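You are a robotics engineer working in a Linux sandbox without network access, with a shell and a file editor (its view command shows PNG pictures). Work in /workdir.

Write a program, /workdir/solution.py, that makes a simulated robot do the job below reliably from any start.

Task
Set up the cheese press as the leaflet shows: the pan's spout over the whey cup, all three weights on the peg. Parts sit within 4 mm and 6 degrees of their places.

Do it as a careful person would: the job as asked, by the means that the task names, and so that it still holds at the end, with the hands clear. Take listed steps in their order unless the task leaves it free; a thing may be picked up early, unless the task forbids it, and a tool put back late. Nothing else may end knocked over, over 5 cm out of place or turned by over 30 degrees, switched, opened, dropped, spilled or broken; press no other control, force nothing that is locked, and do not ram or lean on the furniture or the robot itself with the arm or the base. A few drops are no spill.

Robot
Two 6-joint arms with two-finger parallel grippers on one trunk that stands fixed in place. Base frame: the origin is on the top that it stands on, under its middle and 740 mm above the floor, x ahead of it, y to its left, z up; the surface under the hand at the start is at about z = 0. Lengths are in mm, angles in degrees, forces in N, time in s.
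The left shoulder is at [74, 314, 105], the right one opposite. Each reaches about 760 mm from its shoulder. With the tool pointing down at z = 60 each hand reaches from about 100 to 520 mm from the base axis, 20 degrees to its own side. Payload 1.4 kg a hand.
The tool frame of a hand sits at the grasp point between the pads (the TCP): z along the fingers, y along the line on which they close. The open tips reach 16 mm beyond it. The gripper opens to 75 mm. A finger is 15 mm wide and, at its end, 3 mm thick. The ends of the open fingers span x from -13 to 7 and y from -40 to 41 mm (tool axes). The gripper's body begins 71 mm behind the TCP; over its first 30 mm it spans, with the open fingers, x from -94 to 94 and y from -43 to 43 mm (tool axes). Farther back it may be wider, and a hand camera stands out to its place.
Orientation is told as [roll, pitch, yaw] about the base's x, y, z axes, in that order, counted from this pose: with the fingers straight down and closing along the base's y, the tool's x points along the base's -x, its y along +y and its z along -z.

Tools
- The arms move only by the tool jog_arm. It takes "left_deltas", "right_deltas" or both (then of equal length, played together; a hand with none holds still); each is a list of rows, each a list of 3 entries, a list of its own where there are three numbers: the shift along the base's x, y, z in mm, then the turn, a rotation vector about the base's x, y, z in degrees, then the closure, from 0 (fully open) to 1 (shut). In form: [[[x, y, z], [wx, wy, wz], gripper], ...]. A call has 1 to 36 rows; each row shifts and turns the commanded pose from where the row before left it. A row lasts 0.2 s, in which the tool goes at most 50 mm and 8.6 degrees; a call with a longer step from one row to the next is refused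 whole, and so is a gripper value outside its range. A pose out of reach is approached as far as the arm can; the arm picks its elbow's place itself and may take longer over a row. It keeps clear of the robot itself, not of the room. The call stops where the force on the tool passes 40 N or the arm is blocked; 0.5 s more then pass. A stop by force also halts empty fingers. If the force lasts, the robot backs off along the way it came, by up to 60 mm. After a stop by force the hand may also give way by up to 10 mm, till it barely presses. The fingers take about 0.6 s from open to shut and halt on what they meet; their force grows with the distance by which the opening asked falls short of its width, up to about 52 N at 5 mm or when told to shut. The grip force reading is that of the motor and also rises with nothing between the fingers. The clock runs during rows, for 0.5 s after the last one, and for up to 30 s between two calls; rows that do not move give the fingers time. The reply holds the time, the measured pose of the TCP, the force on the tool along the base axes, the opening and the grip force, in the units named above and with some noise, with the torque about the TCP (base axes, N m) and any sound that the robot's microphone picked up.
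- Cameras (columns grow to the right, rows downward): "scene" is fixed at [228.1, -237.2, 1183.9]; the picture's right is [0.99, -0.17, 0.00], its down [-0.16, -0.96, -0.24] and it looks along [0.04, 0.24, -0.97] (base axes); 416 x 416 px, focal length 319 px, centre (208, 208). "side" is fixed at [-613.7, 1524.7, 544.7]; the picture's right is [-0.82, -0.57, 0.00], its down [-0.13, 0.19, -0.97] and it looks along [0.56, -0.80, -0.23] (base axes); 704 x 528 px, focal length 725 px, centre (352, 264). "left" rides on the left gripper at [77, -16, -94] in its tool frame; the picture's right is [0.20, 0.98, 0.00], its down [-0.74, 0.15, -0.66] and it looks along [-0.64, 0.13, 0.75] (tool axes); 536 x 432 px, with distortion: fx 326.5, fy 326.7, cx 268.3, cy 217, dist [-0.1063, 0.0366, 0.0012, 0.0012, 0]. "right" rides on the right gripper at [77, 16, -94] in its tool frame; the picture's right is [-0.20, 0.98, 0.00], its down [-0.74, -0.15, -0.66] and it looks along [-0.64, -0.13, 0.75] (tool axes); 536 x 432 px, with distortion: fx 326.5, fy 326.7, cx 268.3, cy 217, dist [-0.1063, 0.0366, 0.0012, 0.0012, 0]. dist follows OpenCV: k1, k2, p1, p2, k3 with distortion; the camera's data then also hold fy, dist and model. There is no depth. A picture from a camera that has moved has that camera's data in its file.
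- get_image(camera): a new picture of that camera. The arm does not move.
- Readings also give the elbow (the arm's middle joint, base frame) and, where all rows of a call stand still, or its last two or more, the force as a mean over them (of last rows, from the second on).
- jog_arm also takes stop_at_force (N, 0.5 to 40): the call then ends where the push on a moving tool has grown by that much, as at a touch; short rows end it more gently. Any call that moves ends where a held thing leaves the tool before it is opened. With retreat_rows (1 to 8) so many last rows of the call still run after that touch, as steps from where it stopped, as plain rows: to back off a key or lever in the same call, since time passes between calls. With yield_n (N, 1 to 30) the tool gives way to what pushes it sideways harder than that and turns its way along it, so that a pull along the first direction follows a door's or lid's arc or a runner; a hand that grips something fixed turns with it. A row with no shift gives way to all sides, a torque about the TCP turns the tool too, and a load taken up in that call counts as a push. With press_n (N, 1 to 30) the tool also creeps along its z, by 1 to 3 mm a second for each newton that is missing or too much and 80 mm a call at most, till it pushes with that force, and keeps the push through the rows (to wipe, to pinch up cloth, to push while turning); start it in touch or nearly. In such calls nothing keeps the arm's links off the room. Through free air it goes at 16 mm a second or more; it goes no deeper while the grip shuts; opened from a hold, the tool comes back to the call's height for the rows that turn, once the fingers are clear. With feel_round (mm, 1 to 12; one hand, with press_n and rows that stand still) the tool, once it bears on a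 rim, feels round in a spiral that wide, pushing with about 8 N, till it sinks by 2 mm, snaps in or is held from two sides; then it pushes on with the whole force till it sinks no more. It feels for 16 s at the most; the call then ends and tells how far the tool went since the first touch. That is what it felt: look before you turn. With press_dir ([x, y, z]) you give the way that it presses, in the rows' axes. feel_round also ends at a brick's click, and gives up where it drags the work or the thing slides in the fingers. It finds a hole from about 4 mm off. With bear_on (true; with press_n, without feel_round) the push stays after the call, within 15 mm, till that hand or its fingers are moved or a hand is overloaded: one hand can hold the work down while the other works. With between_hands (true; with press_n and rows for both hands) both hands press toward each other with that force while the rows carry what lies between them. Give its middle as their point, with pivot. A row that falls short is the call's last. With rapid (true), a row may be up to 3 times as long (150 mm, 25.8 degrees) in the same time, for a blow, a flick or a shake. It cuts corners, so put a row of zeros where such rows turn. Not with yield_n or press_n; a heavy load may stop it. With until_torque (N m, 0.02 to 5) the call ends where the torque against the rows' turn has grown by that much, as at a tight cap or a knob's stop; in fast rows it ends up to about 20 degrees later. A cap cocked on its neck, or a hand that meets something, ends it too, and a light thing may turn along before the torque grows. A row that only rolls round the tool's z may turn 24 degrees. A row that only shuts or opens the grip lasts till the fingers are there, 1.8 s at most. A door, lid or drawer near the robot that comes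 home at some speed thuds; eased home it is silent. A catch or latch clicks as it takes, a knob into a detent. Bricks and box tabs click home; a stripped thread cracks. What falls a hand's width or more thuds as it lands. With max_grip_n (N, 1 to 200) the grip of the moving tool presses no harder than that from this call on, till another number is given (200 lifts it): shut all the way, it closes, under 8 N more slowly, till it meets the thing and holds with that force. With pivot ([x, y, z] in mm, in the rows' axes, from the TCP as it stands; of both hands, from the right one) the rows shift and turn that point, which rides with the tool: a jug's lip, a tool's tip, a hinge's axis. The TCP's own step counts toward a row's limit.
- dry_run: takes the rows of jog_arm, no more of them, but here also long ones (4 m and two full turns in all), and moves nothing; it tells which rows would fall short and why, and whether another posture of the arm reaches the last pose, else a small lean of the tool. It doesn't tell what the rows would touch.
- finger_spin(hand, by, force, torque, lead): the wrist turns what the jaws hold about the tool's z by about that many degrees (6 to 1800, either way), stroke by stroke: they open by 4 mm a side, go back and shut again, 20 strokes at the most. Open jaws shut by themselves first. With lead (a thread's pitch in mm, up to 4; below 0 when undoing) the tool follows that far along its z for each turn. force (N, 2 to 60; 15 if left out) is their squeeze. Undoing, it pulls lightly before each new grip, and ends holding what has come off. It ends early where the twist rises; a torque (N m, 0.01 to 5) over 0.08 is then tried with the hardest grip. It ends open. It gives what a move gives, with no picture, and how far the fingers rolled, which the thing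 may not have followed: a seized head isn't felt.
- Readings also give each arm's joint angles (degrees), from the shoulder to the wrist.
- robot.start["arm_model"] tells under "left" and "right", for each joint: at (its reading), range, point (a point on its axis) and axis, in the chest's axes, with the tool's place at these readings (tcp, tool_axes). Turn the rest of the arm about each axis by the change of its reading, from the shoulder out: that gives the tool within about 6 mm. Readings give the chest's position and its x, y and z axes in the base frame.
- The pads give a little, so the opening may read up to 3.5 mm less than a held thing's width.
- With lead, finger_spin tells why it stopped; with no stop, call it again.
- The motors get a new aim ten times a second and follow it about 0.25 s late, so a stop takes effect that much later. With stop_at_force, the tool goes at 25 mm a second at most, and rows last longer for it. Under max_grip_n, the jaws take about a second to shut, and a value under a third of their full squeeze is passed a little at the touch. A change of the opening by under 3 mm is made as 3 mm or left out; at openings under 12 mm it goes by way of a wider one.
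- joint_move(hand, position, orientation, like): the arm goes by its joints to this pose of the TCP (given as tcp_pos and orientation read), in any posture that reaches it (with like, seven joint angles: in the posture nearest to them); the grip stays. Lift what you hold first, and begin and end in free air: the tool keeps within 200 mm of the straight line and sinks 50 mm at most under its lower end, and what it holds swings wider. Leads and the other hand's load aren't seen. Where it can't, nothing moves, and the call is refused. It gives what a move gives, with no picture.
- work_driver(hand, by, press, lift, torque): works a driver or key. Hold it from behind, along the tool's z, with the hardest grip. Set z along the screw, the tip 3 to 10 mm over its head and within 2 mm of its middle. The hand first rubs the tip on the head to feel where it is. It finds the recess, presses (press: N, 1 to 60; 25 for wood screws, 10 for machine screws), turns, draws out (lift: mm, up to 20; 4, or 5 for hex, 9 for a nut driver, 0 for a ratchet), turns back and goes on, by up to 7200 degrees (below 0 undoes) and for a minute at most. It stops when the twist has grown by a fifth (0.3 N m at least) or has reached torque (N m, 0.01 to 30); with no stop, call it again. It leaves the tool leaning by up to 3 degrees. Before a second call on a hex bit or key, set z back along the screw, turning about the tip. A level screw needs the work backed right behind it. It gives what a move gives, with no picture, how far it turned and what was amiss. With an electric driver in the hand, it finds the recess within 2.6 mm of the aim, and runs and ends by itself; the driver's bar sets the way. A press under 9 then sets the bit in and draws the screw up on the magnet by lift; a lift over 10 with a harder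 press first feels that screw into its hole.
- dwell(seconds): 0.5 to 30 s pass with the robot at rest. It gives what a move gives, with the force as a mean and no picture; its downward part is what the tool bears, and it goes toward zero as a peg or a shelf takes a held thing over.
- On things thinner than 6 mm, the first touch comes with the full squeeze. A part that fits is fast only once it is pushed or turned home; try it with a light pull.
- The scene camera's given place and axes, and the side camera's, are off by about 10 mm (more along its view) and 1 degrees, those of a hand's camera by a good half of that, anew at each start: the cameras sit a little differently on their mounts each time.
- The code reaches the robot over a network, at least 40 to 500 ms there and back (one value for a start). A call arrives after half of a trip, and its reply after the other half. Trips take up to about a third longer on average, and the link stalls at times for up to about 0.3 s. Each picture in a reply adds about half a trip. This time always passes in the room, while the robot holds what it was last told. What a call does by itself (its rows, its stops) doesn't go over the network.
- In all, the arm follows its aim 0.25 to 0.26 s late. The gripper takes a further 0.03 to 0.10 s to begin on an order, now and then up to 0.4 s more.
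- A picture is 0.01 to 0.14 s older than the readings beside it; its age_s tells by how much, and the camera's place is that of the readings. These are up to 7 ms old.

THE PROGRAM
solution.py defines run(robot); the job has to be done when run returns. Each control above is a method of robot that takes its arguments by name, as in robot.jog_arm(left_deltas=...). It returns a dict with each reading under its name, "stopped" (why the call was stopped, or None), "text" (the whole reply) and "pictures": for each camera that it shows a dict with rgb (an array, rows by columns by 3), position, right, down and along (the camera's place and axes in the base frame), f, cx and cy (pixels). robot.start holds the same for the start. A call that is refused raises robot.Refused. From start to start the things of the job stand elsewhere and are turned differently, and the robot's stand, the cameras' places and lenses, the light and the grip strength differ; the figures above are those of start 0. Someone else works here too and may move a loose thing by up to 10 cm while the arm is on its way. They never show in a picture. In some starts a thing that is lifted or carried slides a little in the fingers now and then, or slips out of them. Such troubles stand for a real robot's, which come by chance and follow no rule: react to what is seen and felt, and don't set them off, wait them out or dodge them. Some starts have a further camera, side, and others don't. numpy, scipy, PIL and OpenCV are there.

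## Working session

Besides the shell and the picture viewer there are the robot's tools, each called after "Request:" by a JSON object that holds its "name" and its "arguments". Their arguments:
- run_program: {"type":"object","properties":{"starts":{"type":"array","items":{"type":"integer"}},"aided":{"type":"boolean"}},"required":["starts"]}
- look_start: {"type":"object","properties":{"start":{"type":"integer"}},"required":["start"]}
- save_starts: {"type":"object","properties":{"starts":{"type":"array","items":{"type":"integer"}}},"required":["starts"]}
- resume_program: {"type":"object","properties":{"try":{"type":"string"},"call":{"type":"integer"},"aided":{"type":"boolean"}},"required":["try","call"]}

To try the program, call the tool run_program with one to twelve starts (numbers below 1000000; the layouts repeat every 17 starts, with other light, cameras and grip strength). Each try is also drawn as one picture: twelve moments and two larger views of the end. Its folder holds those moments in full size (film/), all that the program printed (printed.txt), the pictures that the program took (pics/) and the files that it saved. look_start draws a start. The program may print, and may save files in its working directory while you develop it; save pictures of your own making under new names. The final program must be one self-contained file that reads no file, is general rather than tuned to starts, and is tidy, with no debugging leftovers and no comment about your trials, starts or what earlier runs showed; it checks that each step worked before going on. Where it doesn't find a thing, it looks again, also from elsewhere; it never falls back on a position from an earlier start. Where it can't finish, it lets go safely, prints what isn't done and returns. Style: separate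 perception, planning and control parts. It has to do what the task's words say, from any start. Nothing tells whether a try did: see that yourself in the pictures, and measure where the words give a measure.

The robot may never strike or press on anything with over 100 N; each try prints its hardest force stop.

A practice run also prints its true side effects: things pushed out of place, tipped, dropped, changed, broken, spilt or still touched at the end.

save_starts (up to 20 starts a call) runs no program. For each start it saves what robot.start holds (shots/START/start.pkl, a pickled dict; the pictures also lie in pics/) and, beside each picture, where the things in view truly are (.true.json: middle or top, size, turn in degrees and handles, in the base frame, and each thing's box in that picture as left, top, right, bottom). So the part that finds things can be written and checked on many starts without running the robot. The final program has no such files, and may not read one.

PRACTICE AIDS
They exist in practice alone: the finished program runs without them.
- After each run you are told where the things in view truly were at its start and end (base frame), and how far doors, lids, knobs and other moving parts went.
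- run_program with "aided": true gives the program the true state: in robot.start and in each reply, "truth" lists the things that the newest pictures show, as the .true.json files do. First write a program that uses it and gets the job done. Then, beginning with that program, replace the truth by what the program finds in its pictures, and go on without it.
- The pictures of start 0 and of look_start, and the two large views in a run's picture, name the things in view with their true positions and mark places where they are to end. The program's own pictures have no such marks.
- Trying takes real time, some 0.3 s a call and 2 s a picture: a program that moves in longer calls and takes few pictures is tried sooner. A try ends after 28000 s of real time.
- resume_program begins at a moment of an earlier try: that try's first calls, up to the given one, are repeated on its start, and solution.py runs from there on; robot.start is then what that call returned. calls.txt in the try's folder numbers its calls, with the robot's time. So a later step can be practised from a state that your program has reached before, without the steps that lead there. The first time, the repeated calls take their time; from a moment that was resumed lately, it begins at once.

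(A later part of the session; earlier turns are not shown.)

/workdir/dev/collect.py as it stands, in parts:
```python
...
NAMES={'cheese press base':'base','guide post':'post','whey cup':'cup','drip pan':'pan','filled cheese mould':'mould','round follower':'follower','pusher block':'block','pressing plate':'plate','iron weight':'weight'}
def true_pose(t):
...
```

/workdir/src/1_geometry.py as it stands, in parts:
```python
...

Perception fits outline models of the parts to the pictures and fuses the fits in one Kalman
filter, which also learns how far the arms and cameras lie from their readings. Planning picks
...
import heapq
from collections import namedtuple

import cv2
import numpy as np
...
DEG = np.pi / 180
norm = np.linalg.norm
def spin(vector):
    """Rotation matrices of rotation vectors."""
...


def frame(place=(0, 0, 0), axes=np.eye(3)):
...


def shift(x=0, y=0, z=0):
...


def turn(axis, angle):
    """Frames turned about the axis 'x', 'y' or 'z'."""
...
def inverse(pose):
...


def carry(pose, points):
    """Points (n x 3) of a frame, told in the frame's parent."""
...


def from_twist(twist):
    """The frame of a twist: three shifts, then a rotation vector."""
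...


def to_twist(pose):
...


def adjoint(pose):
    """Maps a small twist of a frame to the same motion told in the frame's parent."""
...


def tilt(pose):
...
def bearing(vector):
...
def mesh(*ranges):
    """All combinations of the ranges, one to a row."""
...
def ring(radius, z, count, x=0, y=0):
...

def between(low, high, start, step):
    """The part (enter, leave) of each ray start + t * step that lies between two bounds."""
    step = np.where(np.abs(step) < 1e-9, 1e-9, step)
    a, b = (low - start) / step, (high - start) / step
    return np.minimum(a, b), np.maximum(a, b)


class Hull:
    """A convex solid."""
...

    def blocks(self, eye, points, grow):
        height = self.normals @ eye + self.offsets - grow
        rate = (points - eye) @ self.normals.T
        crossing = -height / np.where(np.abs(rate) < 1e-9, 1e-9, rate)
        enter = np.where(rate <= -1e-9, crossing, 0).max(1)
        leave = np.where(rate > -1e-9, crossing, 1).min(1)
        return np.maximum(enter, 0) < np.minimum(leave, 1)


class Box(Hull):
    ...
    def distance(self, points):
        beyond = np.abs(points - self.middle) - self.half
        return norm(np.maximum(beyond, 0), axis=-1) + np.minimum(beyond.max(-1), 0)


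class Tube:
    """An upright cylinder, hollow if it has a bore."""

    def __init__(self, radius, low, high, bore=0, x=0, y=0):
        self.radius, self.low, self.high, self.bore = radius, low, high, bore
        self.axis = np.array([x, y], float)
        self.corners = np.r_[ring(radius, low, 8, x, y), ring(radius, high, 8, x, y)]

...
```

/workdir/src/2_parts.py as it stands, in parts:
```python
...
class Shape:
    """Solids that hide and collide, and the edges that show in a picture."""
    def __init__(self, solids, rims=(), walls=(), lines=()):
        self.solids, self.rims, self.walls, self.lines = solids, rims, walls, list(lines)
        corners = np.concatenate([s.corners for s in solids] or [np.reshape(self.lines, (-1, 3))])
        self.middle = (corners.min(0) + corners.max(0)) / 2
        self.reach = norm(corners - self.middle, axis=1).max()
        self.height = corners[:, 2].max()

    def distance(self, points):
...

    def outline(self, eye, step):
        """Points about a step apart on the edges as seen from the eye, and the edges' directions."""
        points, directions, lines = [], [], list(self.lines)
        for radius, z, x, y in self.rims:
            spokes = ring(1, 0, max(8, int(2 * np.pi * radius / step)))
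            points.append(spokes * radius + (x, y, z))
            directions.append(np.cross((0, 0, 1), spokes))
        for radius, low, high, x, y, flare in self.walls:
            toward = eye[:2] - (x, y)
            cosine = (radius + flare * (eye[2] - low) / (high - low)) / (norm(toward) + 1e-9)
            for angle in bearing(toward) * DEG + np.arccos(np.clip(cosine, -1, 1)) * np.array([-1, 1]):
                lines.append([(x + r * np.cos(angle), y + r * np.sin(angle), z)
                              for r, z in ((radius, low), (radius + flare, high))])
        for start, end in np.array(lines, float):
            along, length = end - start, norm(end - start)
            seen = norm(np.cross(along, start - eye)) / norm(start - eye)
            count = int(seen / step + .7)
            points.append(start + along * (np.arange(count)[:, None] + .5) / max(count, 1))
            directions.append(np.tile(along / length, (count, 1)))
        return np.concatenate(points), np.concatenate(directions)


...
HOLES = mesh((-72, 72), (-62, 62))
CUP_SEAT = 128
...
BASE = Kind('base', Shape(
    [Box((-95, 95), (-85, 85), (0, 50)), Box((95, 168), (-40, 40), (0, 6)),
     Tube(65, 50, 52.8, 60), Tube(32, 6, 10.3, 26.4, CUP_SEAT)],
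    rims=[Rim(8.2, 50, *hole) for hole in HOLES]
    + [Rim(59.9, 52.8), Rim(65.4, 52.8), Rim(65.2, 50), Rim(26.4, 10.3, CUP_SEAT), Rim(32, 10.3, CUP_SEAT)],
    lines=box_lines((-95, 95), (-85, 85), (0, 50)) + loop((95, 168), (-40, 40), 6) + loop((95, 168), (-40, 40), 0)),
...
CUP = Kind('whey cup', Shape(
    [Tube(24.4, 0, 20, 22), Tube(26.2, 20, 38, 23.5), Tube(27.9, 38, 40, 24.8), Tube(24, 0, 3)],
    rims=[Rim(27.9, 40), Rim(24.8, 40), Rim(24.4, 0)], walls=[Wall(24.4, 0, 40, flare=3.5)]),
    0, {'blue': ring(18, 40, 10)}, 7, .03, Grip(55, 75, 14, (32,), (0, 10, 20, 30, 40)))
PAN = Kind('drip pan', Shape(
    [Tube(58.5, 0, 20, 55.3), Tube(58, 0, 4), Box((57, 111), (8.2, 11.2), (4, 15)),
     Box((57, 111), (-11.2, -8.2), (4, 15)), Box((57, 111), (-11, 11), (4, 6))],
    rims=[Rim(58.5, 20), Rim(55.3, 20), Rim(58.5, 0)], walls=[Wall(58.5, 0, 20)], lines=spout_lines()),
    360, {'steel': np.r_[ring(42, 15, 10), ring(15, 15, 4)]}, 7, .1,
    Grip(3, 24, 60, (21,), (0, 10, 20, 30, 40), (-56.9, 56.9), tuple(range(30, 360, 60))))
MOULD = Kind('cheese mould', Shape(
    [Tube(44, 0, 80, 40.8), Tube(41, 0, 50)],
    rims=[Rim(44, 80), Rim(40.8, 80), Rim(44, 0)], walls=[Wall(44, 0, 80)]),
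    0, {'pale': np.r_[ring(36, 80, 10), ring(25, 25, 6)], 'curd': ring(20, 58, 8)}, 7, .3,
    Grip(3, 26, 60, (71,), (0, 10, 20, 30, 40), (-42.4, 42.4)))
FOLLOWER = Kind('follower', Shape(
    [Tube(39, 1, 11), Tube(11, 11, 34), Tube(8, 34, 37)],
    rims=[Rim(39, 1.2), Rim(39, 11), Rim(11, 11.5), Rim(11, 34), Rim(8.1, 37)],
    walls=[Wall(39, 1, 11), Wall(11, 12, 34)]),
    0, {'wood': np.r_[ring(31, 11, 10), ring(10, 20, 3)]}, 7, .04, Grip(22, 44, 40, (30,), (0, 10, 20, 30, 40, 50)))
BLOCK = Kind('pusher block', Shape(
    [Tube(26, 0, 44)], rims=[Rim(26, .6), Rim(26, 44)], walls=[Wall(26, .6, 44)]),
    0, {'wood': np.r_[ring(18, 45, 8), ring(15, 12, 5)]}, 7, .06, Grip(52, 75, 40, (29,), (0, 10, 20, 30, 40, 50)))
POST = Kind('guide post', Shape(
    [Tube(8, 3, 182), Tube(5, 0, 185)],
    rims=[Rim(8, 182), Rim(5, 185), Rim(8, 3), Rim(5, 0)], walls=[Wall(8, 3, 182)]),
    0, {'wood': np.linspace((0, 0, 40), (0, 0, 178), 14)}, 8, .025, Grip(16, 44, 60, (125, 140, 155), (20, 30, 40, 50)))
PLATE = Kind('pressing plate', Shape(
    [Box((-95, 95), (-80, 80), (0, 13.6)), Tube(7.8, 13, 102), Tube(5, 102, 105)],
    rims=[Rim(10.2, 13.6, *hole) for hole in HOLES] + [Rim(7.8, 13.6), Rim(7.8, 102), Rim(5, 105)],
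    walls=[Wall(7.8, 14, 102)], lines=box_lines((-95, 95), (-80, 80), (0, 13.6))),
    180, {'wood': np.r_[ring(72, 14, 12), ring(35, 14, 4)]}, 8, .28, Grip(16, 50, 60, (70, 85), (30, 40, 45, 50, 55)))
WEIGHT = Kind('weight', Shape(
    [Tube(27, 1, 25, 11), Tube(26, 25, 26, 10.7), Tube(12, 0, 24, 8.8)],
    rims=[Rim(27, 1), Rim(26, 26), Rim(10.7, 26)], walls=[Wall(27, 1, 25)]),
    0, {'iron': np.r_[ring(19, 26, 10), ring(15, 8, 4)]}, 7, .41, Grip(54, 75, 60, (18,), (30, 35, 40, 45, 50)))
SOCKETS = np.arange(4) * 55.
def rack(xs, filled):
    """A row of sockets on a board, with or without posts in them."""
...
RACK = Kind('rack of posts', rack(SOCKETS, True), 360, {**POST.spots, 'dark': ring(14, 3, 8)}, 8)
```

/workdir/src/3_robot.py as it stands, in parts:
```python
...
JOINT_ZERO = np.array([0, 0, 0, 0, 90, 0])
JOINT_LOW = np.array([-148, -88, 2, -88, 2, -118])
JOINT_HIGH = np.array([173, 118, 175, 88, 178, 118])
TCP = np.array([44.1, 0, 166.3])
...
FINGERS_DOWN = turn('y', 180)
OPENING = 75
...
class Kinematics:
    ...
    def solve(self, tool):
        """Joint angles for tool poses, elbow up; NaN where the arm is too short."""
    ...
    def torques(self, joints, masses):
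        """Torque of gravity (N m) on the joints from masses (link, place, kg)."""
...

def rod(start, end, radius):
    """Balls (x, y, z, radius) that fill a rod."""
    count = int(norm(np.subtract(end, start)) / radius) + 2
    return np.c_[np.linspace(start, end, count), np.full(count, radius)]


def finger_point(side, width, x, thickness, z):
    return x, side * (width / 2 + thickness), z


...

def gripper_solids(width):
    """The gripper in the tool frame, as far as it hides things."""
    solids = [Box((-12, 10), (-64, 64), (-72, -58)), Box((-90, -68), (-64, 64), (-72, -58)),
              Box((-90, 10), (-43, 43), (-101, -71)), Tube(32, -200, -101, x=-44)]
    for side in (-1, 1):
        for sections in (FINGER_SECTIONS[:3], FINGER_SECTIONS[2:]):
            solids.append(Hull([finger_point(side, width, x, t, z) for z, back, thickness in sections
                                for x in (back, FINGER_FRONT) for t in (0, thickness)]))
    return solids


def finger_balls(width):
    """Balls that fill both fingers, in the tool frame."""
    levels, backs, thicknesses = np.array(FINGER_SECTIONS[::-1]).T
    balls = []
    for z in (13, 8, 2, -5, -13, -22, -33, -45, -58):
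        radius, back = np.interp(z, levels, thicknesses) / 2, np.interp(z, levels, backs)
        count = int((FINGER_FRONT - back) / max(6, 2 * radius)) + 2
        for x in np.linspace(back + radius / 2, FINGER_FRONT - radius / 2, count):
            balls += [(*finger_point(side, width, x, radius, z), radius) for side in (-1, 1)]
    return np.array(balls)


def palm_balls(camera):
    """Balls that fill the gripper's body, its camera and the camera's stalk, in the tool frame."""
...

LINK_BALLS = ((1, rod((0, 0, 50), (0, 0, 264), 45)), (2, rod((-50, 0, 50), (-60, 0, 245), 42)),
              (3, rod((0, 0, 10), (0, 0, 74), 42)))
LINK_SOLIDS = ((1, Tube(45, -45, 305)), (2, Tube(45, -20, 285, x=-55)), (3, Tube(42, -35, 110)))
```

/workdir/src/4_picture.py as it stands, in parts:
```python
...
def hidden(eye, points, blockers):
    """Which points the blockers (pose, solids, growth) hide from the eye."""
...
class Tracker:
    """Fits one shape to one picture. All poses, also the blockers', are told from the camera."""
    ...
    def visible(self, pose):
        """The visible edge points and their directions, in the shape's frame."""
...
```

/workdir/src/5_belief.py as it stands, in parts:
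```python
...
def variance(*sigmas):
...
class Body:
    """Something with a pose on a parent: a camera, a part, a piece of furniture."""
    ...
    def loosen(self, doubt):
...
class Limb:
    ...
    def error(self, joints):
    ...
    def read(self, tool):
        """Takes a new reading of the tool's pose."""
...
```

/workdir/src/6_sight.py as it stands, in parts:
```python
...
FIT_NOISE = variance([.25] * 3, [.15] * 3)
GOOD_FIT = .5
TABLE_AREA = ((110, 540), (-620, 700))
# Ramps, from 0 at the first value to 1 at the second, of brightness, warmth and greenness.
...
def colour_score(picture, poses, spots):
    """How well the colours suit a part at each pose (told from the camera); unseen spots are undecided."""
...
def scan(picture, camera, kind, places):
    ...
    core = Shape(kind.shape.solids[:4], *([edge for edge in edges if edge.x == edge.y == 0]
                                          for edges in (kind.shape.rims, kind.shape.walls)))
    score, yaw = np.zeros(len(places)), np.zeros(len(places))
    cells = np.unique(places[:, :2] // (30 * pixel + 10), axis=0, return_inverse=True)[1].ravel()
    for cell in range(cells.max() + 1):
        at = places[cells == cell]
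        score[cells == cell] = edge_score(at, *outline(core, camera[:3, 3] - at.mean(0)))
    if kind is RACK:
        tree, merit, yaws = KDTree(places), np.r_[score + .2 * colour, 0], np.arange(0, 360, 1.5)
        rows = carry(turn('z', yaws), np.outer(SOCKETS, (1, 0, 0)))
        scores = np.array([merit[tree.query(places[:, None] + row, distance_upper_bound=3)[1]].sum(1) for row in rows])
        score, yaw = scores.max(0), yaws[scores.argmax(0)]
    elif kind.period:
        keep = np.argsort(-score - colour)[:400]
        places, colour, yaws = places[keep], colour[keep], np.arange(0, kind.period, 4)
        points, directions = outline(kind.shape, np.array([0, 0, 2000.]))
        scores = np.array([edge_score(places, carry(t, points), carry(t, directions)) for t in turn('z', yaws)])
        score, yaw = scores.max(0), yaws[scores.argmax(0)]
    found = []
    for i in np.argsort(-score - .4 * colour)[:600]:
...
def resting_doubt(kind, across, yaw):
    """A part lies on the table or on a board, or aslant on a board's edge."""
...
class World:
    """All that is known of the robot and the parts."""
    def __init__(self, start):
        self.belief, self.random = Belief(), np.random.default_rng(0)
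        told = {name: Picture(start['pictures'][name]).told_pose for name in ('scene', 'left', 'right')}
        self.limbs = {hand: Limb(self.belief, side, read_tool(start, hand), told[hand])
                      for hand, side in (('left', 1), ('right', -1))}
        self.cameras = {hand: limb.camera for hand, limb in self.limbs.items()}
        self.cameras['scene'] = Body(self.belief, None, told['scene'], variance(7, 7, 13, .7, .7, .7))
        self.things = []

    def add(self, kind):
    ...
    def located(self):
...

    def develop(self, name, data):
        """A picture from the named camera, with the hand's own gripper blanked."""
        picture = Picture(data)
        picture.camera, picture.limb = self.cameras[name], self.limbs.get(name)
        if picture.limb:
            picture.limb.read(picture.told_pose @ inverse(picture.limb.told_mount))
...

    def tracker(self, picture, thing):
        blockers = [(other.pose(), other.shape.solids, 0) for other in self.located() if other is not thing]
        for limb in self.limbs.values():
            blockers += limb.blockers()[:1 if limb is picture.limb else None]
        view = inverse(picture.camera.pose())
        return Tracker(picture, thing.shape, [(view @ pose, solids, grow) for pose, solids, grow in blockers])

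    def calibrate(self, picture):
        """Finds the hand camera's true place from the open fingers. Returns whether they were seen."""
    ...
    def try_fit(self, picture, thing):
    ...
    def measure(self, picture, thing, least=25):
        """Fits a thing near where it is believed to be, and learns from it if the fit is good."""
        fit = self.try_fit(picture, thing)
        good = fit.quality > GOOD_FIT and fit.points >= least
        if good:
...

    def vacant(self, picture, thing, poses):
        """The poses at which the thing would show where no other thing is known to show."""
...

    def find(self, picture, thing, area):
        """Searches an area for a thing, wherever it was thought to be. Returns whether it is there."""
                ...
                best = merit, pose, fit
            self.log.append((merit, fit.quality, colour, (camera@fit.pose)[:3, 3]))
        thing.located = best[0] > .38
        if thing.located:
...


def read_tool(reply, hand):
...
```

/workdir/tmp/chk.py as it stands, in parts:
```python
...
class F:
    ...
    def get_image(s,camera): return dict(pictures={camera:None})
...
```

```bash
cd /workdir; python3 - <<'E'
s=open('src/1_geometry.py').read()
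s=s.replace('''        return norm(np.maximum(beyond, 0), axis=-1) + np.minimum(beyond.max(-1), 0)
''','''        return norm(np.maximum(beyond, 0), axis=-1) + np.minimum(beyond.max(-1), 0)

    def balls(self):
        radius = self.half.min()
        points = mesh(*(np.linspace(-h, h, int(h / 10 + 1.9)) for h in self.half - radius))
        return np.c_[points + self.middle, np.full(len(points), radius)]
''')
s=s.replace('''    def blocks(self, eye, points, grow):
        step, start''','''    def balls(self):
        if self.radius < 13:
            inset = min(self.radius, (self.high - self.low) / 2)
            return rod((*self.axis, self.low + inset), (*self.axis, self.high - inset), self.radius)
        levels = np.linspace(self.low, self.high, int((self.high - self.low) / 30 + 1.8))
        points = np.concatenate([ring(self.radius, z, int(self.radius / 2.5), *self.axis) for z in levels])
        return np.c_[points, np.zeros(len(points))]

    def blocks(self, eye, points, grow):
        step, start''')
r=open('src/3_robot.py').read()
a=r.index("def rod(");b=r.index("def finger_point")
s=s.replace("def between(",r[a:b]+"def between(")
r=r[:a]+r[b:]
r=r.replace("[-148, -88, 2, -88, 2, -118]","[-148, -88, 28, -88, 20, -118]").replace("[173, 118, 175, 88, 178, 118]","[148, 118, 175, 88, 160, 118]")
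open('src/1_geometry.py','w').write(s);open('src/3_robot.py','w').write(r)
s=open('src/2_parts.py').read()
s=s.replace('''    def outline(self''','''    def balls(self):
        return np.concatenate([solid.balls() for solid in self.solids])

    def outline(self''')
open('src/2_parts.py','w').write(s)
E
cat > src/7_planning.py <<'E'
# ======================================================================================
# Planning: grasps, viewpoints and routes, all in the arms' true joint angles
# ======================================================================================

BOARD = 8
FAR = 60
APPROACH = 65
RETREAT = 45
HOVER = 11
LEAFLET = Shape([Hull([(x, y, z) for x, z in ((508, 0), (760, 0), (640, 270), (760, 270)) for y in (-300, 300)])])
BASIN = Shape([Box((497, 760), (-660, -180), (0, 90))])
POLE = Shape([Tube(50, 0, 900)])
COLUMNS = [Shape([Tube(50, 0, 150, x=60, y=y), Box((20, 100), (y - 105, y + 105), (0, 20))]) for y in (300, -300)]


class Trouble(Exception):
    """A step can't go on as it was planned."""


def carry_balls(poses, balls):
    centres = carry(poses, balls[:, :3])
    return np.concatenate([centres, np.broadcast_to(balls[:, 3:], centres.shape[:-1] + (1,))], -1)


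def shape_gap(shape, pose, balls):
    """The least distance of each set of balls from a shape, up to FAR."""
    local = carry(inverse(pose), balls[..., :3])
    beyond = np.maximum(np.abs(local - shape.middle) - shape.half, 0)
    near = (beyond ** 2).sum(-1) < (FAR + balls[..., 3]) ** 2
    gaps = np.full(near.shape, float(FAR))
    gaps[near] = shape.distance(local[near]) - balls[..., 3][near]
    return gaps.min(-1)


def arm_balls(limb, joints, width):
    """The balls of the gripper (fingers first) and those of the links, at each of the joint angles."""
    links = limb.kinematics.links(joints)
    gripper = carry_balls(links[-1], np.r_[finger_balls(width), palm_balls(limb.camera.local)])
    return gripper, np.concatenate([carry_balls(links[i], balls) for i, balls in LINK_BALLS], -2), links


class Space:
    """The room as one arm finds it: with its load, with or without the other arm."""

    def __init__(self, world, limb, width=None, ignore=(), loaded=True, other_at=None, extra=()):
        self.limb, self.solve = limb, limb.kinematics.solve
        self.width = limb.width if width is None else width
        self.held = world.held_by(limb) if loaded else None
        self.obstacles = [(shape, np.eye(4)) for shape in (LEAFLET, BASIN, POLE)] + list(extra)
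        self.obstacles += [(thing.shape, thing.pose()) for thing in world.located()
                           if thing not in ignore and thing.parent is not limb]
        self.others = None
        if other_at is not None:
            other = world.other(limb)
            gripper, links, _ = arm_balls(other, np.reshape(other_at, (-1, 6)), other.width)
            self.others = np.concatenate([gripper[:, ::3], links], 1).reshape(-1, 4)

    def leeway(self, joints):
        """How far the joints are from their stops."""
        readings = joints - self.limb.errors[0]
        return np.nan_to_num(np.minimum(readings - JOINT_LOW, JOINT_HIGH - readings).min(-1), nan=-99)

    def gaps(self, joints):
        """The least distance to each obstacle, at each of the joint angles."""
        hand, arm, links = arm_balls(self.limb, joints, self.width)
        lows = hand[..., 2] - hand[..., 3] - BOARD * (np.arange(hand.shape[1]) >= FINGER_BALLS)
        if self.held:
            load = carry_balls(links[-1] @ self.held.local, self.held.shape.balls())
            hand, lows = np.concatenate([hand, load], 1), np.c_[lows, load[..., 2] - load[..., 3]]
        whole = np.concatenate([hand, arm], 1)
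        upper_arm = LINK_SOLIDS[0][1].distance(carry(inverse(links[1]), hand[..., :3])) - hand[..., 3]
        gaps = [lows.min(1), upper_arm.min(1)] + [shape_gap(column, np.eye(4), hand) for column in COLUMNS]
        gaps += [shape_gap(shape, pose, whole) for shape, pose in self.obstacles]
        if self.others is not None:
            distance, index = KDTree(self.others[:, :3]).query(whole[..., :3], distance_upper_bound=150)
            gaps.append((distance - np.r_[self.others[:, 3], 0][index] - whole[..., 3] - 15).min(1))
        return np.minimum(np.array(gaps).T, FAR)

    def rate(self, stations, least=1.5, comfort=20):
        """How good each column of tool poses is for the arm; minus infinity where it won't do."""
        joints = self.solve(stations)
        leeway, value = self.leeway(joints).min(0), np.full(stations.shape[1], -np.inf)
        able = leeway > 3
        if able.any():
            joints = joints[:, able]
            gaps = np.min([self.gaps(station) for station in joints], axis=0)
            crowding = (np.maximum(1 - gaps / comfort, 0) ** 2).sum(1)
            twisting = ((joints[0, :, 4] - 90) / 70) ** 2 + (joints[0, :, 5] / 170) ** 2
            value[able] = np.where(gaps.min(1) > least, np.minimum(leeway[able], 10) / 10 - crowding - twisting, -np.inf)
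        return value


def hand_pose(place, heading, lean):
    """The tool facing a heading, its fingers leaning forward from straight down."""
    return frame(place) @ turn('z', heading) @ turn('y', -np.asarray(lean)) @ FINGERS_DOWN


def beside_shoulder(limb, swing, radius, height, lean):
    """Joint angles for the hand facing away from its shoulder; swing counts outward."""
    swing = swing * limb.kinematics.side
    place = limb.kinematics.shoulder * (1, 1, 0) + (radius * np.cos(swing * DEG), radius * np.sin(swing * DEG), height)
    return limb.kinematics.solve(hand_pose(place, swing, lean))


def grasps_of(kind, limb):
    """Tool poses in the part's frame, by manner of grip and by heading, and each manner's worth."""
    grip, fingers, palm = kind.grip, finger_balls(kind.grip.opening), palm_balls(limb.camera.local)
    grasps, worth = [], []
    for height, lean, aside in mesh(grip.heights, grip.leans, grip.aside):
        grasp = hand_pose((0, aside, height), 0, lean)
        way_in = turn('z', grip.headings[0] + 120) @ grasp @ shift(z=-np.array([0, 15, 30]))
        finger_gap, palm_gap = (shape_gap(kind.shape, np.eye(4), carry_balls(way_in, b)).min() for b in (fingers, palm))
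        if finger_gap > 0 and palm_gap > 6:
            grasps.append(turn('z', grip.headings) @ grasp)
            worth.append(-.004 * lean - .002 * (height - grip.heights[0]) - max(1 - palm_gap / 14, 0))
    return np.array(grasps), np.array(worth)


def rate_picks(world, limb, thing, pose, grasps, lift):
    tools = pose @ grasps.reshape(-1, 4, 4)
    stations = np.array([tools, tools @ shift(z=-APPROACH / 2), tools @ shift(z=-APPROACH), shift(z=lift) @ tools])
    space = Space(world, limb, thing.kind.grip.opening, [thing], loaded=False)
    return space.rate(stations).reshape(grasps.shape[:-2])


def rate_places(world, limb, thing, goal, grasps, entry):
    flat = grasps.reshape(-1, 4, 4)
    stations = np.array([goal @ flat, goal @ shift(z=entry / 2) @ flat, goal @ shift(z=entry + HOVER + 4) @ flat,
                         goal @ flat @ shift(z=-RETREAT)])
    space = Space(world, limb, release_width(thing.kind), [thing], loaded=False)
    return space.rate(stations).reshape(grasps.shape[:-2])


def release_width(kind):
    return min(kind.grip.width + 16, OPENING)


def pair_up(kind, picks, places):
    """The worth of each grasp at the pick, given the best way in which it can be put down."""
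    if kind.period == 0:
        places = places.max(1, keepdims=True)
    elif kind.period == 180:
        places = np.maximum(places, np.roll(places, places.shape[1] // 2, 1))
    return picks + places


Move = namedtuple('Move', 'value limb grasp goal entry')


def plan_move(world, thing, lift, goal, entry, favour=None):
    """The best arm and grasp to take a thing to its goal, or to a stopover from which it gets there."""
    kind, pose, ways = thing.kind, thing.pose(), {}
    for limb in world.limbs.values():
        grasps, worth = grasps_of(kind, limb)
        picks = rate_picks(world, limb, thing, pose, grasps, lift) + worth[:, None]
        if limb is favour:
            picks -= norm((pose @ grasps @ shift(z=-APPROACH) - limb.pose())[..., :3, :] * (60, 60, 60, 1), axis=(2, 3)) / 150 - .5
        ways[limb] = grasps, worth, picks, rate_places(world, limb, thing, goal, grasps, entry)

    def best_leg(places_by_limb, onward, goal, entry):
        moves = []
        for limb, places in places_by_limb.items():
            values = pair_up(kind, ways[limb][2], places)
            grasp = ways[limb][0][np.unravel_index(values.argmax(), values.shape)]
            moves.append(Move(min(values.max(), onward), limb, grasp, goal, entry))
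        return max(moves, key=lambda move: move.value)

    best = best_leg({limb: way[3] for limb, way in ways.items()}, np.inf, goal, entry)
    if best.value > -1:
        return best
    takers = [limb for limb, way in ways.items() if np.isfinite(way[2]).any()]
    finishers = [limb for limb, way in ways.items() if np.isfinite(way[3]).any()]
    for stop in stopovers(world, thing) if takers and finishers else ():
        onward = max(pair_up(kind, rate_picks(world, limb, thing, stop, ways[limb][0], lift) + ways[limb][1][:, None],
                             ways[limb][3]).max() for limb in finishers)
        if onward - 1.2 > best.value:
            move = best_leg({limb: rate_places(world, limb, thing, stop, ways[limb][0], BOARD) for limb in takers},
                            onward, stop, BOARD)
            best = max(best, move._replace(value=move.value - 1.2), key=lambda move: move.value)
    if not np.isfinite(best.value):
        raise Trouble(f'no grasp takes the {kind.name} to its place')
    return best


def stopovers(world, thing):
    """Poses on the bare table at which the thing can be set down to be gripped anew."""
    if thing.kind is POST:
        return []
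    yaws = np.arange(0, thing.kind.period or 1, 45)
    poses = (frame(world.bare_places)[:, None] @ turn('z', yaws)).reshape(-1, 4, 4)
    balls = carry_balls(poses, thing.shape.balls())
    obstacles = [(other.shape, other.pose()) for other in world.located() if other is not thing]
    obstacles += [(shape, np.eye(4)) for shape in [LEAFLET, BASIN, POLE] + COLUMNS]
    room = np.min([shape_gap(shape, pose, balls) for shape, pose in obstacles], axis=0)
    off_table = KDTree(world.bare_places[:, :2]).query(balls[..., :2])[0].max(1)
    value, chosen = room - off_table - norm(poses[:, :2, 3] - (280, 0), axis=1) / 10, []
    for i in np.argsort(-value)[:np.count_nonzero(room > 20)]:
        if room[i] > 20 and all(norm((poses[i] - pose) * (100, 100, 0, 1)) > 60 for pose in chosen):
            chosen.append(poses[i])
    return chosen[:6 + 2 * len(yaws)]


def plan_placing(world, thing, goal, entry):
    """The goal, turned as the part allows, that suits the arm that holds the thing."""
    turns = turn('z', np.arange(0, 360, thing.kind.period or 5))
    values = rate_places(world, thing.parent, thing, goal, turns @ inverse(thing.local), entry)
    if not np.isfinite(values.max()):
        raise Trouble(f'the {thing.kind.name} lies badly in the hand')
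    return turns[values.argmax()]


def plan_view(world, limb, points, other_at, least=25, unlike=()):
    """Joint angles from which the hand's camera sees most of the points, unlike some earlier ones."""
    target, mount = points.mean(0), limb.camera.local
    radial = bearing(target - limb.kinematics.shoulder)
    heading, lean, distance = mesh(radial + np.arange(-75, 76, 15), range(-5, 66, 10), (190, 240, 300, 370, 450)).T
    tools = hand_pose((0, 0, 0), heading, lean)
    ahead = carry(mount, distance[:, None] * (0, -.3, .95))
    tools[:, :3, 3] = target - (tools[:, :3, :3] @ ahead[..., None])[..., 0]
    space = Space(world, limb, other_at=other_at)
    value = .3 * space.rate(tools[None], least, least + 15) - distance / 450
    joints = space.solve(tools)
    for earlier in unlike:
        value += np.minimum(np.nan_to_num(norm(joints - earlier, axis=1)), 70) / 70
    value -= np.nan_to_num(norm(joints - limb.joints(), axis=1)) / 600
    able = np.argsort(-value)[:min(np.isfinite(value).sum(), 60)]
    if not len(able):
        raise Trouble('no viewpoint')
    seen = [world.share_seen(limb, tools[i], points) for i in able]
    return joints[able[np.argmax(value[able] + 2.5 * np.array(seen))]]


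def plan_route(space, start, goal, random, wanted=28):
    """Joint angles through which straight joint moves lead from start to goal, keeping their distance."""
    tool, ends = space.limb.kinematics.tool, np.array([start, goal])
    end_places, end_gaps = tool(ends)[:, :3, 3], space.gaps(ends).min(1)
    slant = max(10, tilt(tool(ends) @ space.held.local).max() + 3) if space.held else 0

    def passable(joints, gap):
        tools = tool(joints)
        if space.held and tilt(tools @ space.held.local).max() > slant:
            return np.zeros(len(joints), bool)
        ramps = end_gaps - 1.5 + .3 * norm(tools[:, None, :3, 3] - end_places, axis=2)
        return space.gaps(joints).min(1) > np.minimum(ramps.min(1), gap)

    def clear(a, b, gap):
        steps = np.linspace(a, b, int(norm(b - a) / 2) + 2)[1:]
        return passable(steps[::-4], gap).all() and passable(steps, gap).all()

    for gap, count in ((wanted, 0), (wanted, 300), (.6 * wanted, 500), (.3 * wanted, 900)):
        nodes = via_points(space, ends, count, random)
        nodes = np.r_[ends, nodes[passable(nodes, gap)][:70]] if len(nodes) else ends
        route = lazy_search(nodes, lambda a, b: clear(a, b, gap))
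        if route:
            return np.array(route)
    raise Trouble('no route')


def via_points(space, ends, count, random):
    """Joint angles above and around the direct way, with the load upright."""
    kinematics = space.limb.kinematics
    share = np.clip(random.uniform(-.3, 1.3, (count, 1)), 0, 1)
    tools = kinematics.tool(ends[0] + share * (ends[1] - ends[0]))
    places, size = tools[:, :3, 3] - kinematics.shoulder, random.uniform(.1, 1, count)
    radial = bearing(places)
    moves = turn('z', radial) @ shift(*(size * random.uniform((-230, -110, -20), (70, 110, 220), (count, 3)).T))
    if space.held:
        grip = space.held.local
        yaw = bearing((tools @ grip)[:, :3, 0]) + size * random.normal(0, 25, count)
        axes = turn('z', yaw) @ inverse(grip) if count else tools
    else:
        axes = turn('z', radial) @ turn('y', -size * random.uniform(-15, 45, count)) @ turn('z', -radial) @ tools
    joints = space.solve(frame(tools[:, :3, 3] + moves[:, :3, 3], axes[:, :3, :3]))
    return joints[space.leeway(joints) > 3]


def lazy_search(nodes, clear, patience=260):
    """The shortest way from node 0 to node 1; an edge is checked only when it is about to be used."""
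    cost = norm((nodes[:, None] - nodes) * (1, 1, 1, .5, .4, .4), axis=2) + 12
    queue, routes = [(0, 0, 0, 0)], {}
    while queue and patience:
        _, spent, node, parent = heapq.heappop(queue)
        if node in routes:
            continue
        patience -= 1
        if node and not clear(nodes[parent], nodes[node]):
            continue
        routes[node] = routes.get(parent, []) + [nodes[node]]
        if node == 1:
            return routes[1]
        for other in set(range(len(nodes))) - set(routes):
            total = spent + cost[node, other]
            heapq.heappush(queue, (total + 1.4 * cost[other, 1] * (other != 1), total, other, node))
    return None


E
cat > src/8_control.py <<'E'
# ======================================================================================
# Control: the soft joints are led past their friction and their sag
# ======================================================================================

FRICTION = np.array([.25, .6, .52, .65, .5, .42])
STIFFNESS = np.array([1.4, 1.4, 1.4, .25, .25, .25])
CLOSE_ENOUGH = np.array([.04, .04, .04, .1, .1, .15])
Pace = namedtuple('Pace', 'shift turn')
FAST, LADEN, SLOW, CREEP = Pace(40, 7), Pace(26, 5), Pace(12, 3), Pace(4, 1.5)


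class Stopped(Trouble):
    """The robot ended a move early."""


class Hand:
    """Drives one arm and its gripper. Paths and poses are true ones, not readings."""

    def __init__(self, robot, name, limb):
        self.robot, self.name, self.limb, self.kinematics = robot, name, limb, limb.kinematics
        self.command, self.closure = limb.readings.copy(), 0.
        self.bias, self.friction = np.zeros(6), FRICTION.copy()

    def send(self, commands, **options):
        """Plays commanded joint angles, one to a row."""
        for first in range(0, len(commands), 36):
            chunk = np.r_[[self.command], commands[first:first + 36]]
            poses = self.kinematics.tool(chunk)
            turns = Rotation.from_matrix(poses[1:, :3, :3] @ poses[:-1, :3, :3].transpose(0, 2, 1)).as_rotvec(degrees=True)
            rows = [[list(step), list(spun), self.closure] for step, spun in zip(np.diff(poses[:, :3, 3], axis=0), turns)]
            reply = self.robot.jog_arm(**{self.name + '_deltas': rows}, **options)
            self.command = chunk[-1]
            self.limb.read(read_tool(reply, self.name))
            self.limb.width = reply[self.name + '_grip_width']
            if reply['stopped'] or norm(self.command - self.limb.readings) > 12:
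                self.command = self.limb.readings + self.bias
                raise Stopped(f"{self.name} arm: {reply['stopped'] or 'fell short'}")

    def timed(self, path, pace):
        """A path cut into rows that start and end gently."""
        fine = np.concatenate([np.linspace(a, b, int(norm(b - a) / 2) + 2)[1:] for a, b in zip(path, path[1:])])
        fine = np.r_[path[:1], fine]
        poses = self.kinematics.tool(fine)
        shifts = norm(np.diff(poses[:, :3, 3], axis=0), axis=1) / pace.shift
        turns = norm(np.diff(poses[:, :3, :3], axis=0), axis=(1, 2)) / (np.sqrt(2) * DEG * pace.turn)
        length = np.r_[0, np.cumsum(np.maximum(shifts, turns) + 1e-9)]
        for count in range(1, 1000):
            speeds = np.minimum(1, np.minimum(np.arange(1, count + 1) / 2.5, np.arange(count, 0, -1) ** 1.5 / 5))
            if speeds.sum() >= length[-1]:
                break
        marks = np.cumsum(speeds) * length[-1] / speeds.sum()
        return np.array([np.interp(marks, length, column) for column in fine.T]).T

    def follow(self, path, pace, free=True, start=None):
        """Leads the joints along a path. In free air, what they miss at its end teaches their friction."""
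        limb, before = self.limb, self.limb.readings
        start = limb.joints() if start is None else start
        anchor, way, commands = start - limb.error(before), np.zeros(6), []
        for joints in self.timed(np.r_[[start], path], pace):
            target = joints - limb.error(joints - limb.errors[0])
            moving = np.abs(target - anchor) > CLOSE_ENOUGH
            way, anchor = np.where(moving, np.sign(target - anchor), way), np.where(moving, target, anchor)
            sag = self.kinematics.torques(target, limb.load) / STIFFNESS
            commands.append(target - sag + self.bias + way * self.friction)
        self.send(np.array(commands + commands[-1:]))
        if free:
            missed = np.clip(target - limb.readings, -1.5, 1.5)
            stuck = (way != 0) & ((limb.readings - before) * way < CLOSE_ENOUGH / 2)
            missed = np.where(stuck, way * np.maximum(missed * way, .1), missed)
            share = .5 if norm(target - before) < 8 else .15
            self.bias += missed * (1 - share * np.abs(way))
            self.friction = np.clip(self.friction + share * way * missed, .3 * FRICTION, 2 * FRICTION)
            if share < .5:
                self.friction += .3 * (FRICTION - self.friction)

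    def line(self, start, end):
        """Joint angles along the straight way between two tool poses."""
        twist = to_twist(inverse(start) @ end)
        shares = np.linspace(0, 1, int(norm(twist) / 10) + 2)[:, None]
        path = self.kinematics.solve(start @ from_twist(shares * twist))
        readings = path[1:] - self.limb.errors[0]
        if not ((readings > JOINT_LOW - .01) & (readings < JOINT_HIGH + .01)).all():
            raise Trouble(f'{self.name} arm: out of reach')
        return path

    def glide(self, tool, pace=SLOW, free=True):
        self.follow(self.line(self.limb.pose(), tool)[1:], pace, free)

    def miss(self, tool, point):
        """How far a point of the tool frame is from where the tool pose would have it."""
        return (carry(tool, point[None]) - carry(self.limb.pose(), point[None]))[0]

    def settle(self, tool, point=np.zeros(3), across=1., along=1.5, tries=7):
        """Corrects until the point is where the tool pose wants it. Returns whether it got there."""
        for attempt in range(tries + 1):
            miss, turned = self.miss(tool, point), norm(to_twist(inverse(tool) @ self.limb.pose())[3:])
            if norm(miss[:2]) < across and abs(miss[2]) < along and turned < 1:
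                return True
            if attempt < tries:
                self.glide(tool)
        return False

    def press(self, start, end):
        """Goes straight from one commanded pose to another, learning nothing from what it meets."""
        path = self.line(start, end)
        self.follow(path[1:], CREEP if norm((end - start)[:3, 3]) < 25 else SLOW, False, path[0])

    def open(self, width):
        self.closure = 1 - width / OPENING
        if abs(width - self.limb.width) > 1.5:
            self.send(np.array([self.command] * 2))

    def shut(self, force):
        self.closure = 1.
        self.send(np.array([self.command] * 3), max_grip_n=force)


E
cat > src/9_job.py <<'E'
# ======================================================================================
# The job
# ======================================================================================

# A seat lies on a parent. Guides are (thing, height) whose axes the part has to meet at the entry,
# which is the height over the seat at which the part first may touch.
Seat = namedtuple('Seat', 'parent local entry guides', defaults=((),))
POST_FOOT = 20
PLATE_FOOT = 161


class Missing(Trouble):
    """A thing isn't where it was thought to be."""

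    def __init__(self, thing):
        super().__init__(f'the {thing.kind.name} was not in sight')
        self.thing = thing


def seat_pose(seat):
    """The seat in the base frame, moved sideways to where its guides truly stand."""
    pose = seat.parent.pose() @ seat.local
    if not seat.guides:
        return pose
    back = inverse(pose)
    x, y, _ = np.mean([carry(back @ thing.pose(), np.array([(0, 0, z)]))[0] for thing, z in seat.guides], axis=0)
    return pose @ shift(x, y)


def misfit(thing, pose):
    """How far a thing is from a pose: sideways, upward, and in degrees."""
    offset, period = inverse(pose) @ thing.pose(), thing.kind.period
    yaw = (bearing(offset[:3, 0]) + period / 2) % period - period / 2 if period else 0
    return norm(offset[:2, 3]), offset[2, 3], np.hypot(tilt(offset), yaw)


class Job:
    def __init__(self, robot):
        self.robot, self.world = robot, World(robot.start)
        self.hands = {limb: Hand(robot, name, limb) for name, limb in self.world.limbs.items()}
        add = self.world.add
        self.base, self.plate, self.mould, self.pan, self.follower, self.cup, self.rack, self.block = (
            add(kind) for kind in (BASE, PLATE, MOULD, PAN, FOLLOWER, CUP, RACK, BLOCK))
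        self.weights, self.posts, self.done = [add(WEIGHT) for _ in range(3)], [], []

    # ---------------------------------------------------------------- moving about

    def travel(self, limb, joints, wanted=28):
        """Takes an arm to the joint angles by a clear route; the other arm makes way if it must."""
        other = self.world.other(limb)
        for aside in (False, True):
            space = Space(self.world, limb, other_at=other.joints())
            try:
                if not aside and space.gaps(joints[None])[0, -1] < 15:
                    raise Trouble('the other arm is in the way')
                route = plan_route(space, limb.joints(), joints, self.world.random, wanted)
                break
            except Trouble:
                if aside or self.world.held_by(other):
                    raise
                self.rest(other)
        self.hands[limb].follow(route[1:], LADEN if space.held else FAST)

    def rest(self, limb, swing=20):
        goal = beside_shoulder(limb, swing, 210, 215, 25)
        space = Space(self.world, limb, other_at=self.world.other(limb).joints())
        if norm(goal - limb.joints()) > 5:
            self.hands[limb].follow(plan_route(space, limb.joints(), goal, self.world.random)[1:], FAST)

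    def unfold(self):
        """Lifts both hands straight off the table and swings them back, out of the scene camera's view."""
        for limb, hand in self.hands.items():
            tool = limb.pose()
            reach = tool[:3, 3] - limb.kinematics.shoulder
            swing = bearing(reach)
            lean = turn('z', swing) @ turn('y', -16) @ turn('z', -swing)
            rise = hand.line(tool, frame((*tool[:2, 3], max(tool[2, 3], 185)), (lean @ tool)[:3, :3]))
            swing *= limb.kinematics.side
            hand.follow(np.r_[rise[1:], [beside_shoulder(limb, s, 210, 215, 25) for s in (swing, 125)]], FAST)

    # ---------------------------------------------------------------- looking

    def picture(self, name):
        return self.world.develop(name, self.robot.get_image(camera=name)['pictures'][name])

    def look(self, limb, wanted=()):
        """Takes a picture with a hand and measures what it shows. Returns the things that were seen."""
        return self.world.observe(self.picture(self.hands[limb].name), wanted)

    def watch(self, limb, points, other_at=None, **options):
        """Brings a hand's camera to where it sees the points."""
        other_at = self.world.other(limb).joints() if other_at is None else other_at
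        joints = plan_view(self.world, limb, points, other_at, **options)
        if norm(joints - limb.joints()) > 12:
            self.travel(limb, joints, options.get('least', 28))
        return joints

    def survey(self):
        """Finds all parts, and learns from the base where the arms truly are."""
        self.unfold()
        overview = self.picture('scene')
        for thing in list(self.world.things):
            self.world.find(overview, thing, TABLE_AREA)
        self.world.note_bare_table(overview)
        for limb in self.hands:
            self.world.calibrate(self.picture(self.hands[limb].name))
        for thing in list(self.world.things):
            if not thing.located:
                self.search(thing)
        self.split_rack()
        for limb in self.hands:
            visited = []
            for _ in range(3):
                visited.append(self.watch(limb, carry(self.base.pose(), ring(100, 50, 16)), least=45, unlike=visited))
                self.look(limb, [self.base])
            self.rest(limb)

    def split_rack(self):
        self.rack.shape = rack(SOCKETS, False)
        for x in SOCKETS:
            post = self.world.add(POST)
            post.put(self.rack, self.rack.pose() @ shift(x), variance(.5, .5, .3, 1.5, 1.5, .1))
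            post.located = True
            self.posts.append(post)

    def search(self, thing):
        """Looks for a thing near its last place with a hand, from above the table, then all over it."""
        raise Trouble(f'the {thing.kind.name} was not found')

    # ---------------------------------------------------------------- picking up

    def lift_for(self, thing, seat):
        """How far a thing has to rise to come clear of whatever it stands in."""
        across, above, _ = misfit(thing, seat_pose(seat))
        return max(38, seat.entry + HOVER - above) if across < 20 else 38

    def pick(self, thing, seat):
        """Grips a thing and lifts it. Returns the move that the grasp was chosen for."""
        world, grip, move = self.world, thing.kind.grip, None
        lift = self.lift_for(thing, seat)
        for _ in range(4):
            last, move = move, plan_move(world, thing, lift, seat_pose(seat), seat.entry, move and move.limb)
            limb, hand = move.limb, self.hands[move.limb]
            above = thing.pose() @ move.grasp @ shift(z=-APPROACH)
            off = to_twist(inverse(above) @ limb.pose())
            if last and norm(off[:3]) < 14 and norm(off[3:]) < 12:
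                break
            hand.open(grip.opening)
            self.travel(limb, limb.kinematics.solve(above))
            thing.loosen(resting_doubt(thing.kind, 1.5, 1) / 9)
            self.expect(limb, thing)
        hand.settle(thing.pose() @ move.grasp @ shift(z=-32), across=2.5, along=3, tries=2)
        self.expect(limb, thing)
        hand.settle(thing.pose() @ move.grasp, across=1.3, along=1.3, tries=4)
        hand.shut(grip.force)
        if not grip.width - 5 < limb.width < grip.width + 4:
            raise Trouble(f'the fingers shut to {limb.width:.0f} mm on the {thing.kind.name}')
        world.take(limb, thing, move.grasp)
        hand.glide(shift(z=lift) @ limb.pose())
        self.check_held(limb, thing)
        return move

    def expect(self, limb, thing):
        if thing not in self.look(limb, [thing]):
            raise Missing(thing)

    def check_held(self, limb, thing):
        picture = self.picture(self.hands[limb].name)
        for slide in (1, 5):
            self.world.let_slide(thing, slide)
            seen = self.world.observe(picture, [thing], slide == 1)
            if thing in seen:
                return seen
        raise Missing(thing)

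    # ---------------------------------------------------------------- putting down

    def place(self, thing, seat):
        """Carries the held thing over its seat, lines it up by sight, and lowers it. Leaves it gripped."""
        world, limb = self.world, thing.parent
        hand, other = self.hands[limb], world.other(limb)
        turned = plan_placing(world, thing, seat_pose(seat), seat.entry)

        def tool_at(height):
            return seat_pose(seat) @ shift(z=height) @ turned @ inverse(thing.local)

        hover = seat.entry + HOVER
        self.travel(limb, limb.kinematics.solve(tool_at(hover + 4)))
        radius = norm(thing.shape.half[:2]) * .75
        points = carry(seat_pose(seat), np.r_[ring(radius, hover + 8, 10), ring(radius, seat.entry + 1, 10)])
        sweep = limb.kinematics.solve(np.array([tool_at(hover), tool_at(0), tool_at(0) @ shift(z=-RETREAT)]))
        self.watch(other, points, sweep)
        for attempt in range(3):
            for round_ in range(4):
                self.check_held(limb, thing)
                self.look(other, [thing])
                if norm(hand.miss(tool_at(hover), thing.local[:3, 3])[:2]) < 2.2 and round_:
                    break
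                hand.settle(tool_at(hover), thing.local[:3, 3], 1.5, 3, 2)
            hand.settle(tool_at(seat.entry + 3), thing.local[:3, 3], .8, 1.5)
            if self.lower(hand, thing, seat, tool_at):
                return
            hand.glide(tool_at(hover), free=False)
        raise Trouble(f'the {thing.kind.name} would not go in')

    def lower(self, hand, thing, seat, tool_at):
        """Lowers the thing in steps until it stops. Returns whether it stopped on its seat."""
        height = seat.entry + 3
        while height > -6:
            lower = max(height - (8 if height > seat.entry - 10 else 30), -6)
            hand.press(tool_at(height), tool_at(lower))
            height, above = lower, misfit(thing, seat_pose(seat))[1]
            if above - height > 9:
                break
        return above < 3

    def release(self, limb, parent):
        """Lets go of what the hand holds without a jerk, and draws back along the fingers."""
        hand, thing = self.hands[limb], self.world.held_by(limb)
        limb.load = ()
        hand.glide(limb.pose(), free=False)
        self.world.leave(thing, parent)
        hand.open(release_width(thing.kind))
        hand.glide(limb.pose() @ shift(z=-RETREAT))

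    # ---------------------------------------------------------------- the steps

    def is_seated(self, thing, seat):
        across, above, angle = misfit(thing, seat_pose(seat))
        return across < 3 and abs(above) < 2.5 and angle < 3.5

    def fit(self, thing, seat):
        """Brings one part to its seat, and sees that it sits there."""
        for _ in range(5):
            move = self.pick(thing, seat)
            final = norm(move.goal - seat_pose(seat)) < 25
            self.place(thing, seat if final else Seat(self.world.table, move.goal, move.entry))
            self.release(move.limb, seat.parent if final else None)
            seen = self.look(move.limb, [thing]) + self.look(self.world.other(move.limb), [thing])
            if final and thing in seen and self.is_seated(thing, seat):
                self.done.append(thing)
                return
        raise Trouble(f'the {thing.kind.name} does not sit right')

    def assemble(self):
        base = self.base
        self.fit(self.cup, Seat(base, shift(CUP_SEAT, 0, 6), 5))
        self.fit(self.pan, Seat(base, shift(z=50), 4))
        self.fit(self.mould, Seat(base, shift(z=54), 16, [(self.pan, 10)]))
        self.fit(self.follower, Seat(base, shift(z=104), 30, [(self.mould, 70)]))
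        self.fit(self.block, Seat(base, shift(z=116), 25, [(self.follower, 35)]))
        shoulder = self.world.limbs['left' if self.rack.pose()[1, 3] > 0 else 'right'].kinematics.shoulder
        holes = sorted(shift(*HOLES.T, POST_FOOT), key=lambda hole: -norm((base.pose() @ hole)[:3, 3] - shoulder))
        for post, hole in zip(sorted(self.posts, key=lambda post: norm(post.pose()[:3, 3] - shoulder)), holes):
            self.fit(post, Seat(base, hole, 50 - POST_FOOT))
        self.fit(self.plate, Seat(base, shift(z=PLATE_FOOT), POST_FOOT + 185 - PLATE_FOOT, [(post, 180) for post in self.posts]))
        for level in (14, 40, 66):
            weight = min(set(self.weights) - set(self.done), key=lambda weight: -weight.pose()[0, 3])
            self.fit(weight, Seat(self.plate, shift(z=level), 105 - level))

    def withdraw(self):
        for limb in self.hands:
            self.rest(limb)


def run(robot):
    job = Job(robot)
    job.survey()
    job.assemble()
    job.withdraw()
E
python3 - <<'E'
s=open('/workdir/src/2_parts.py').read()
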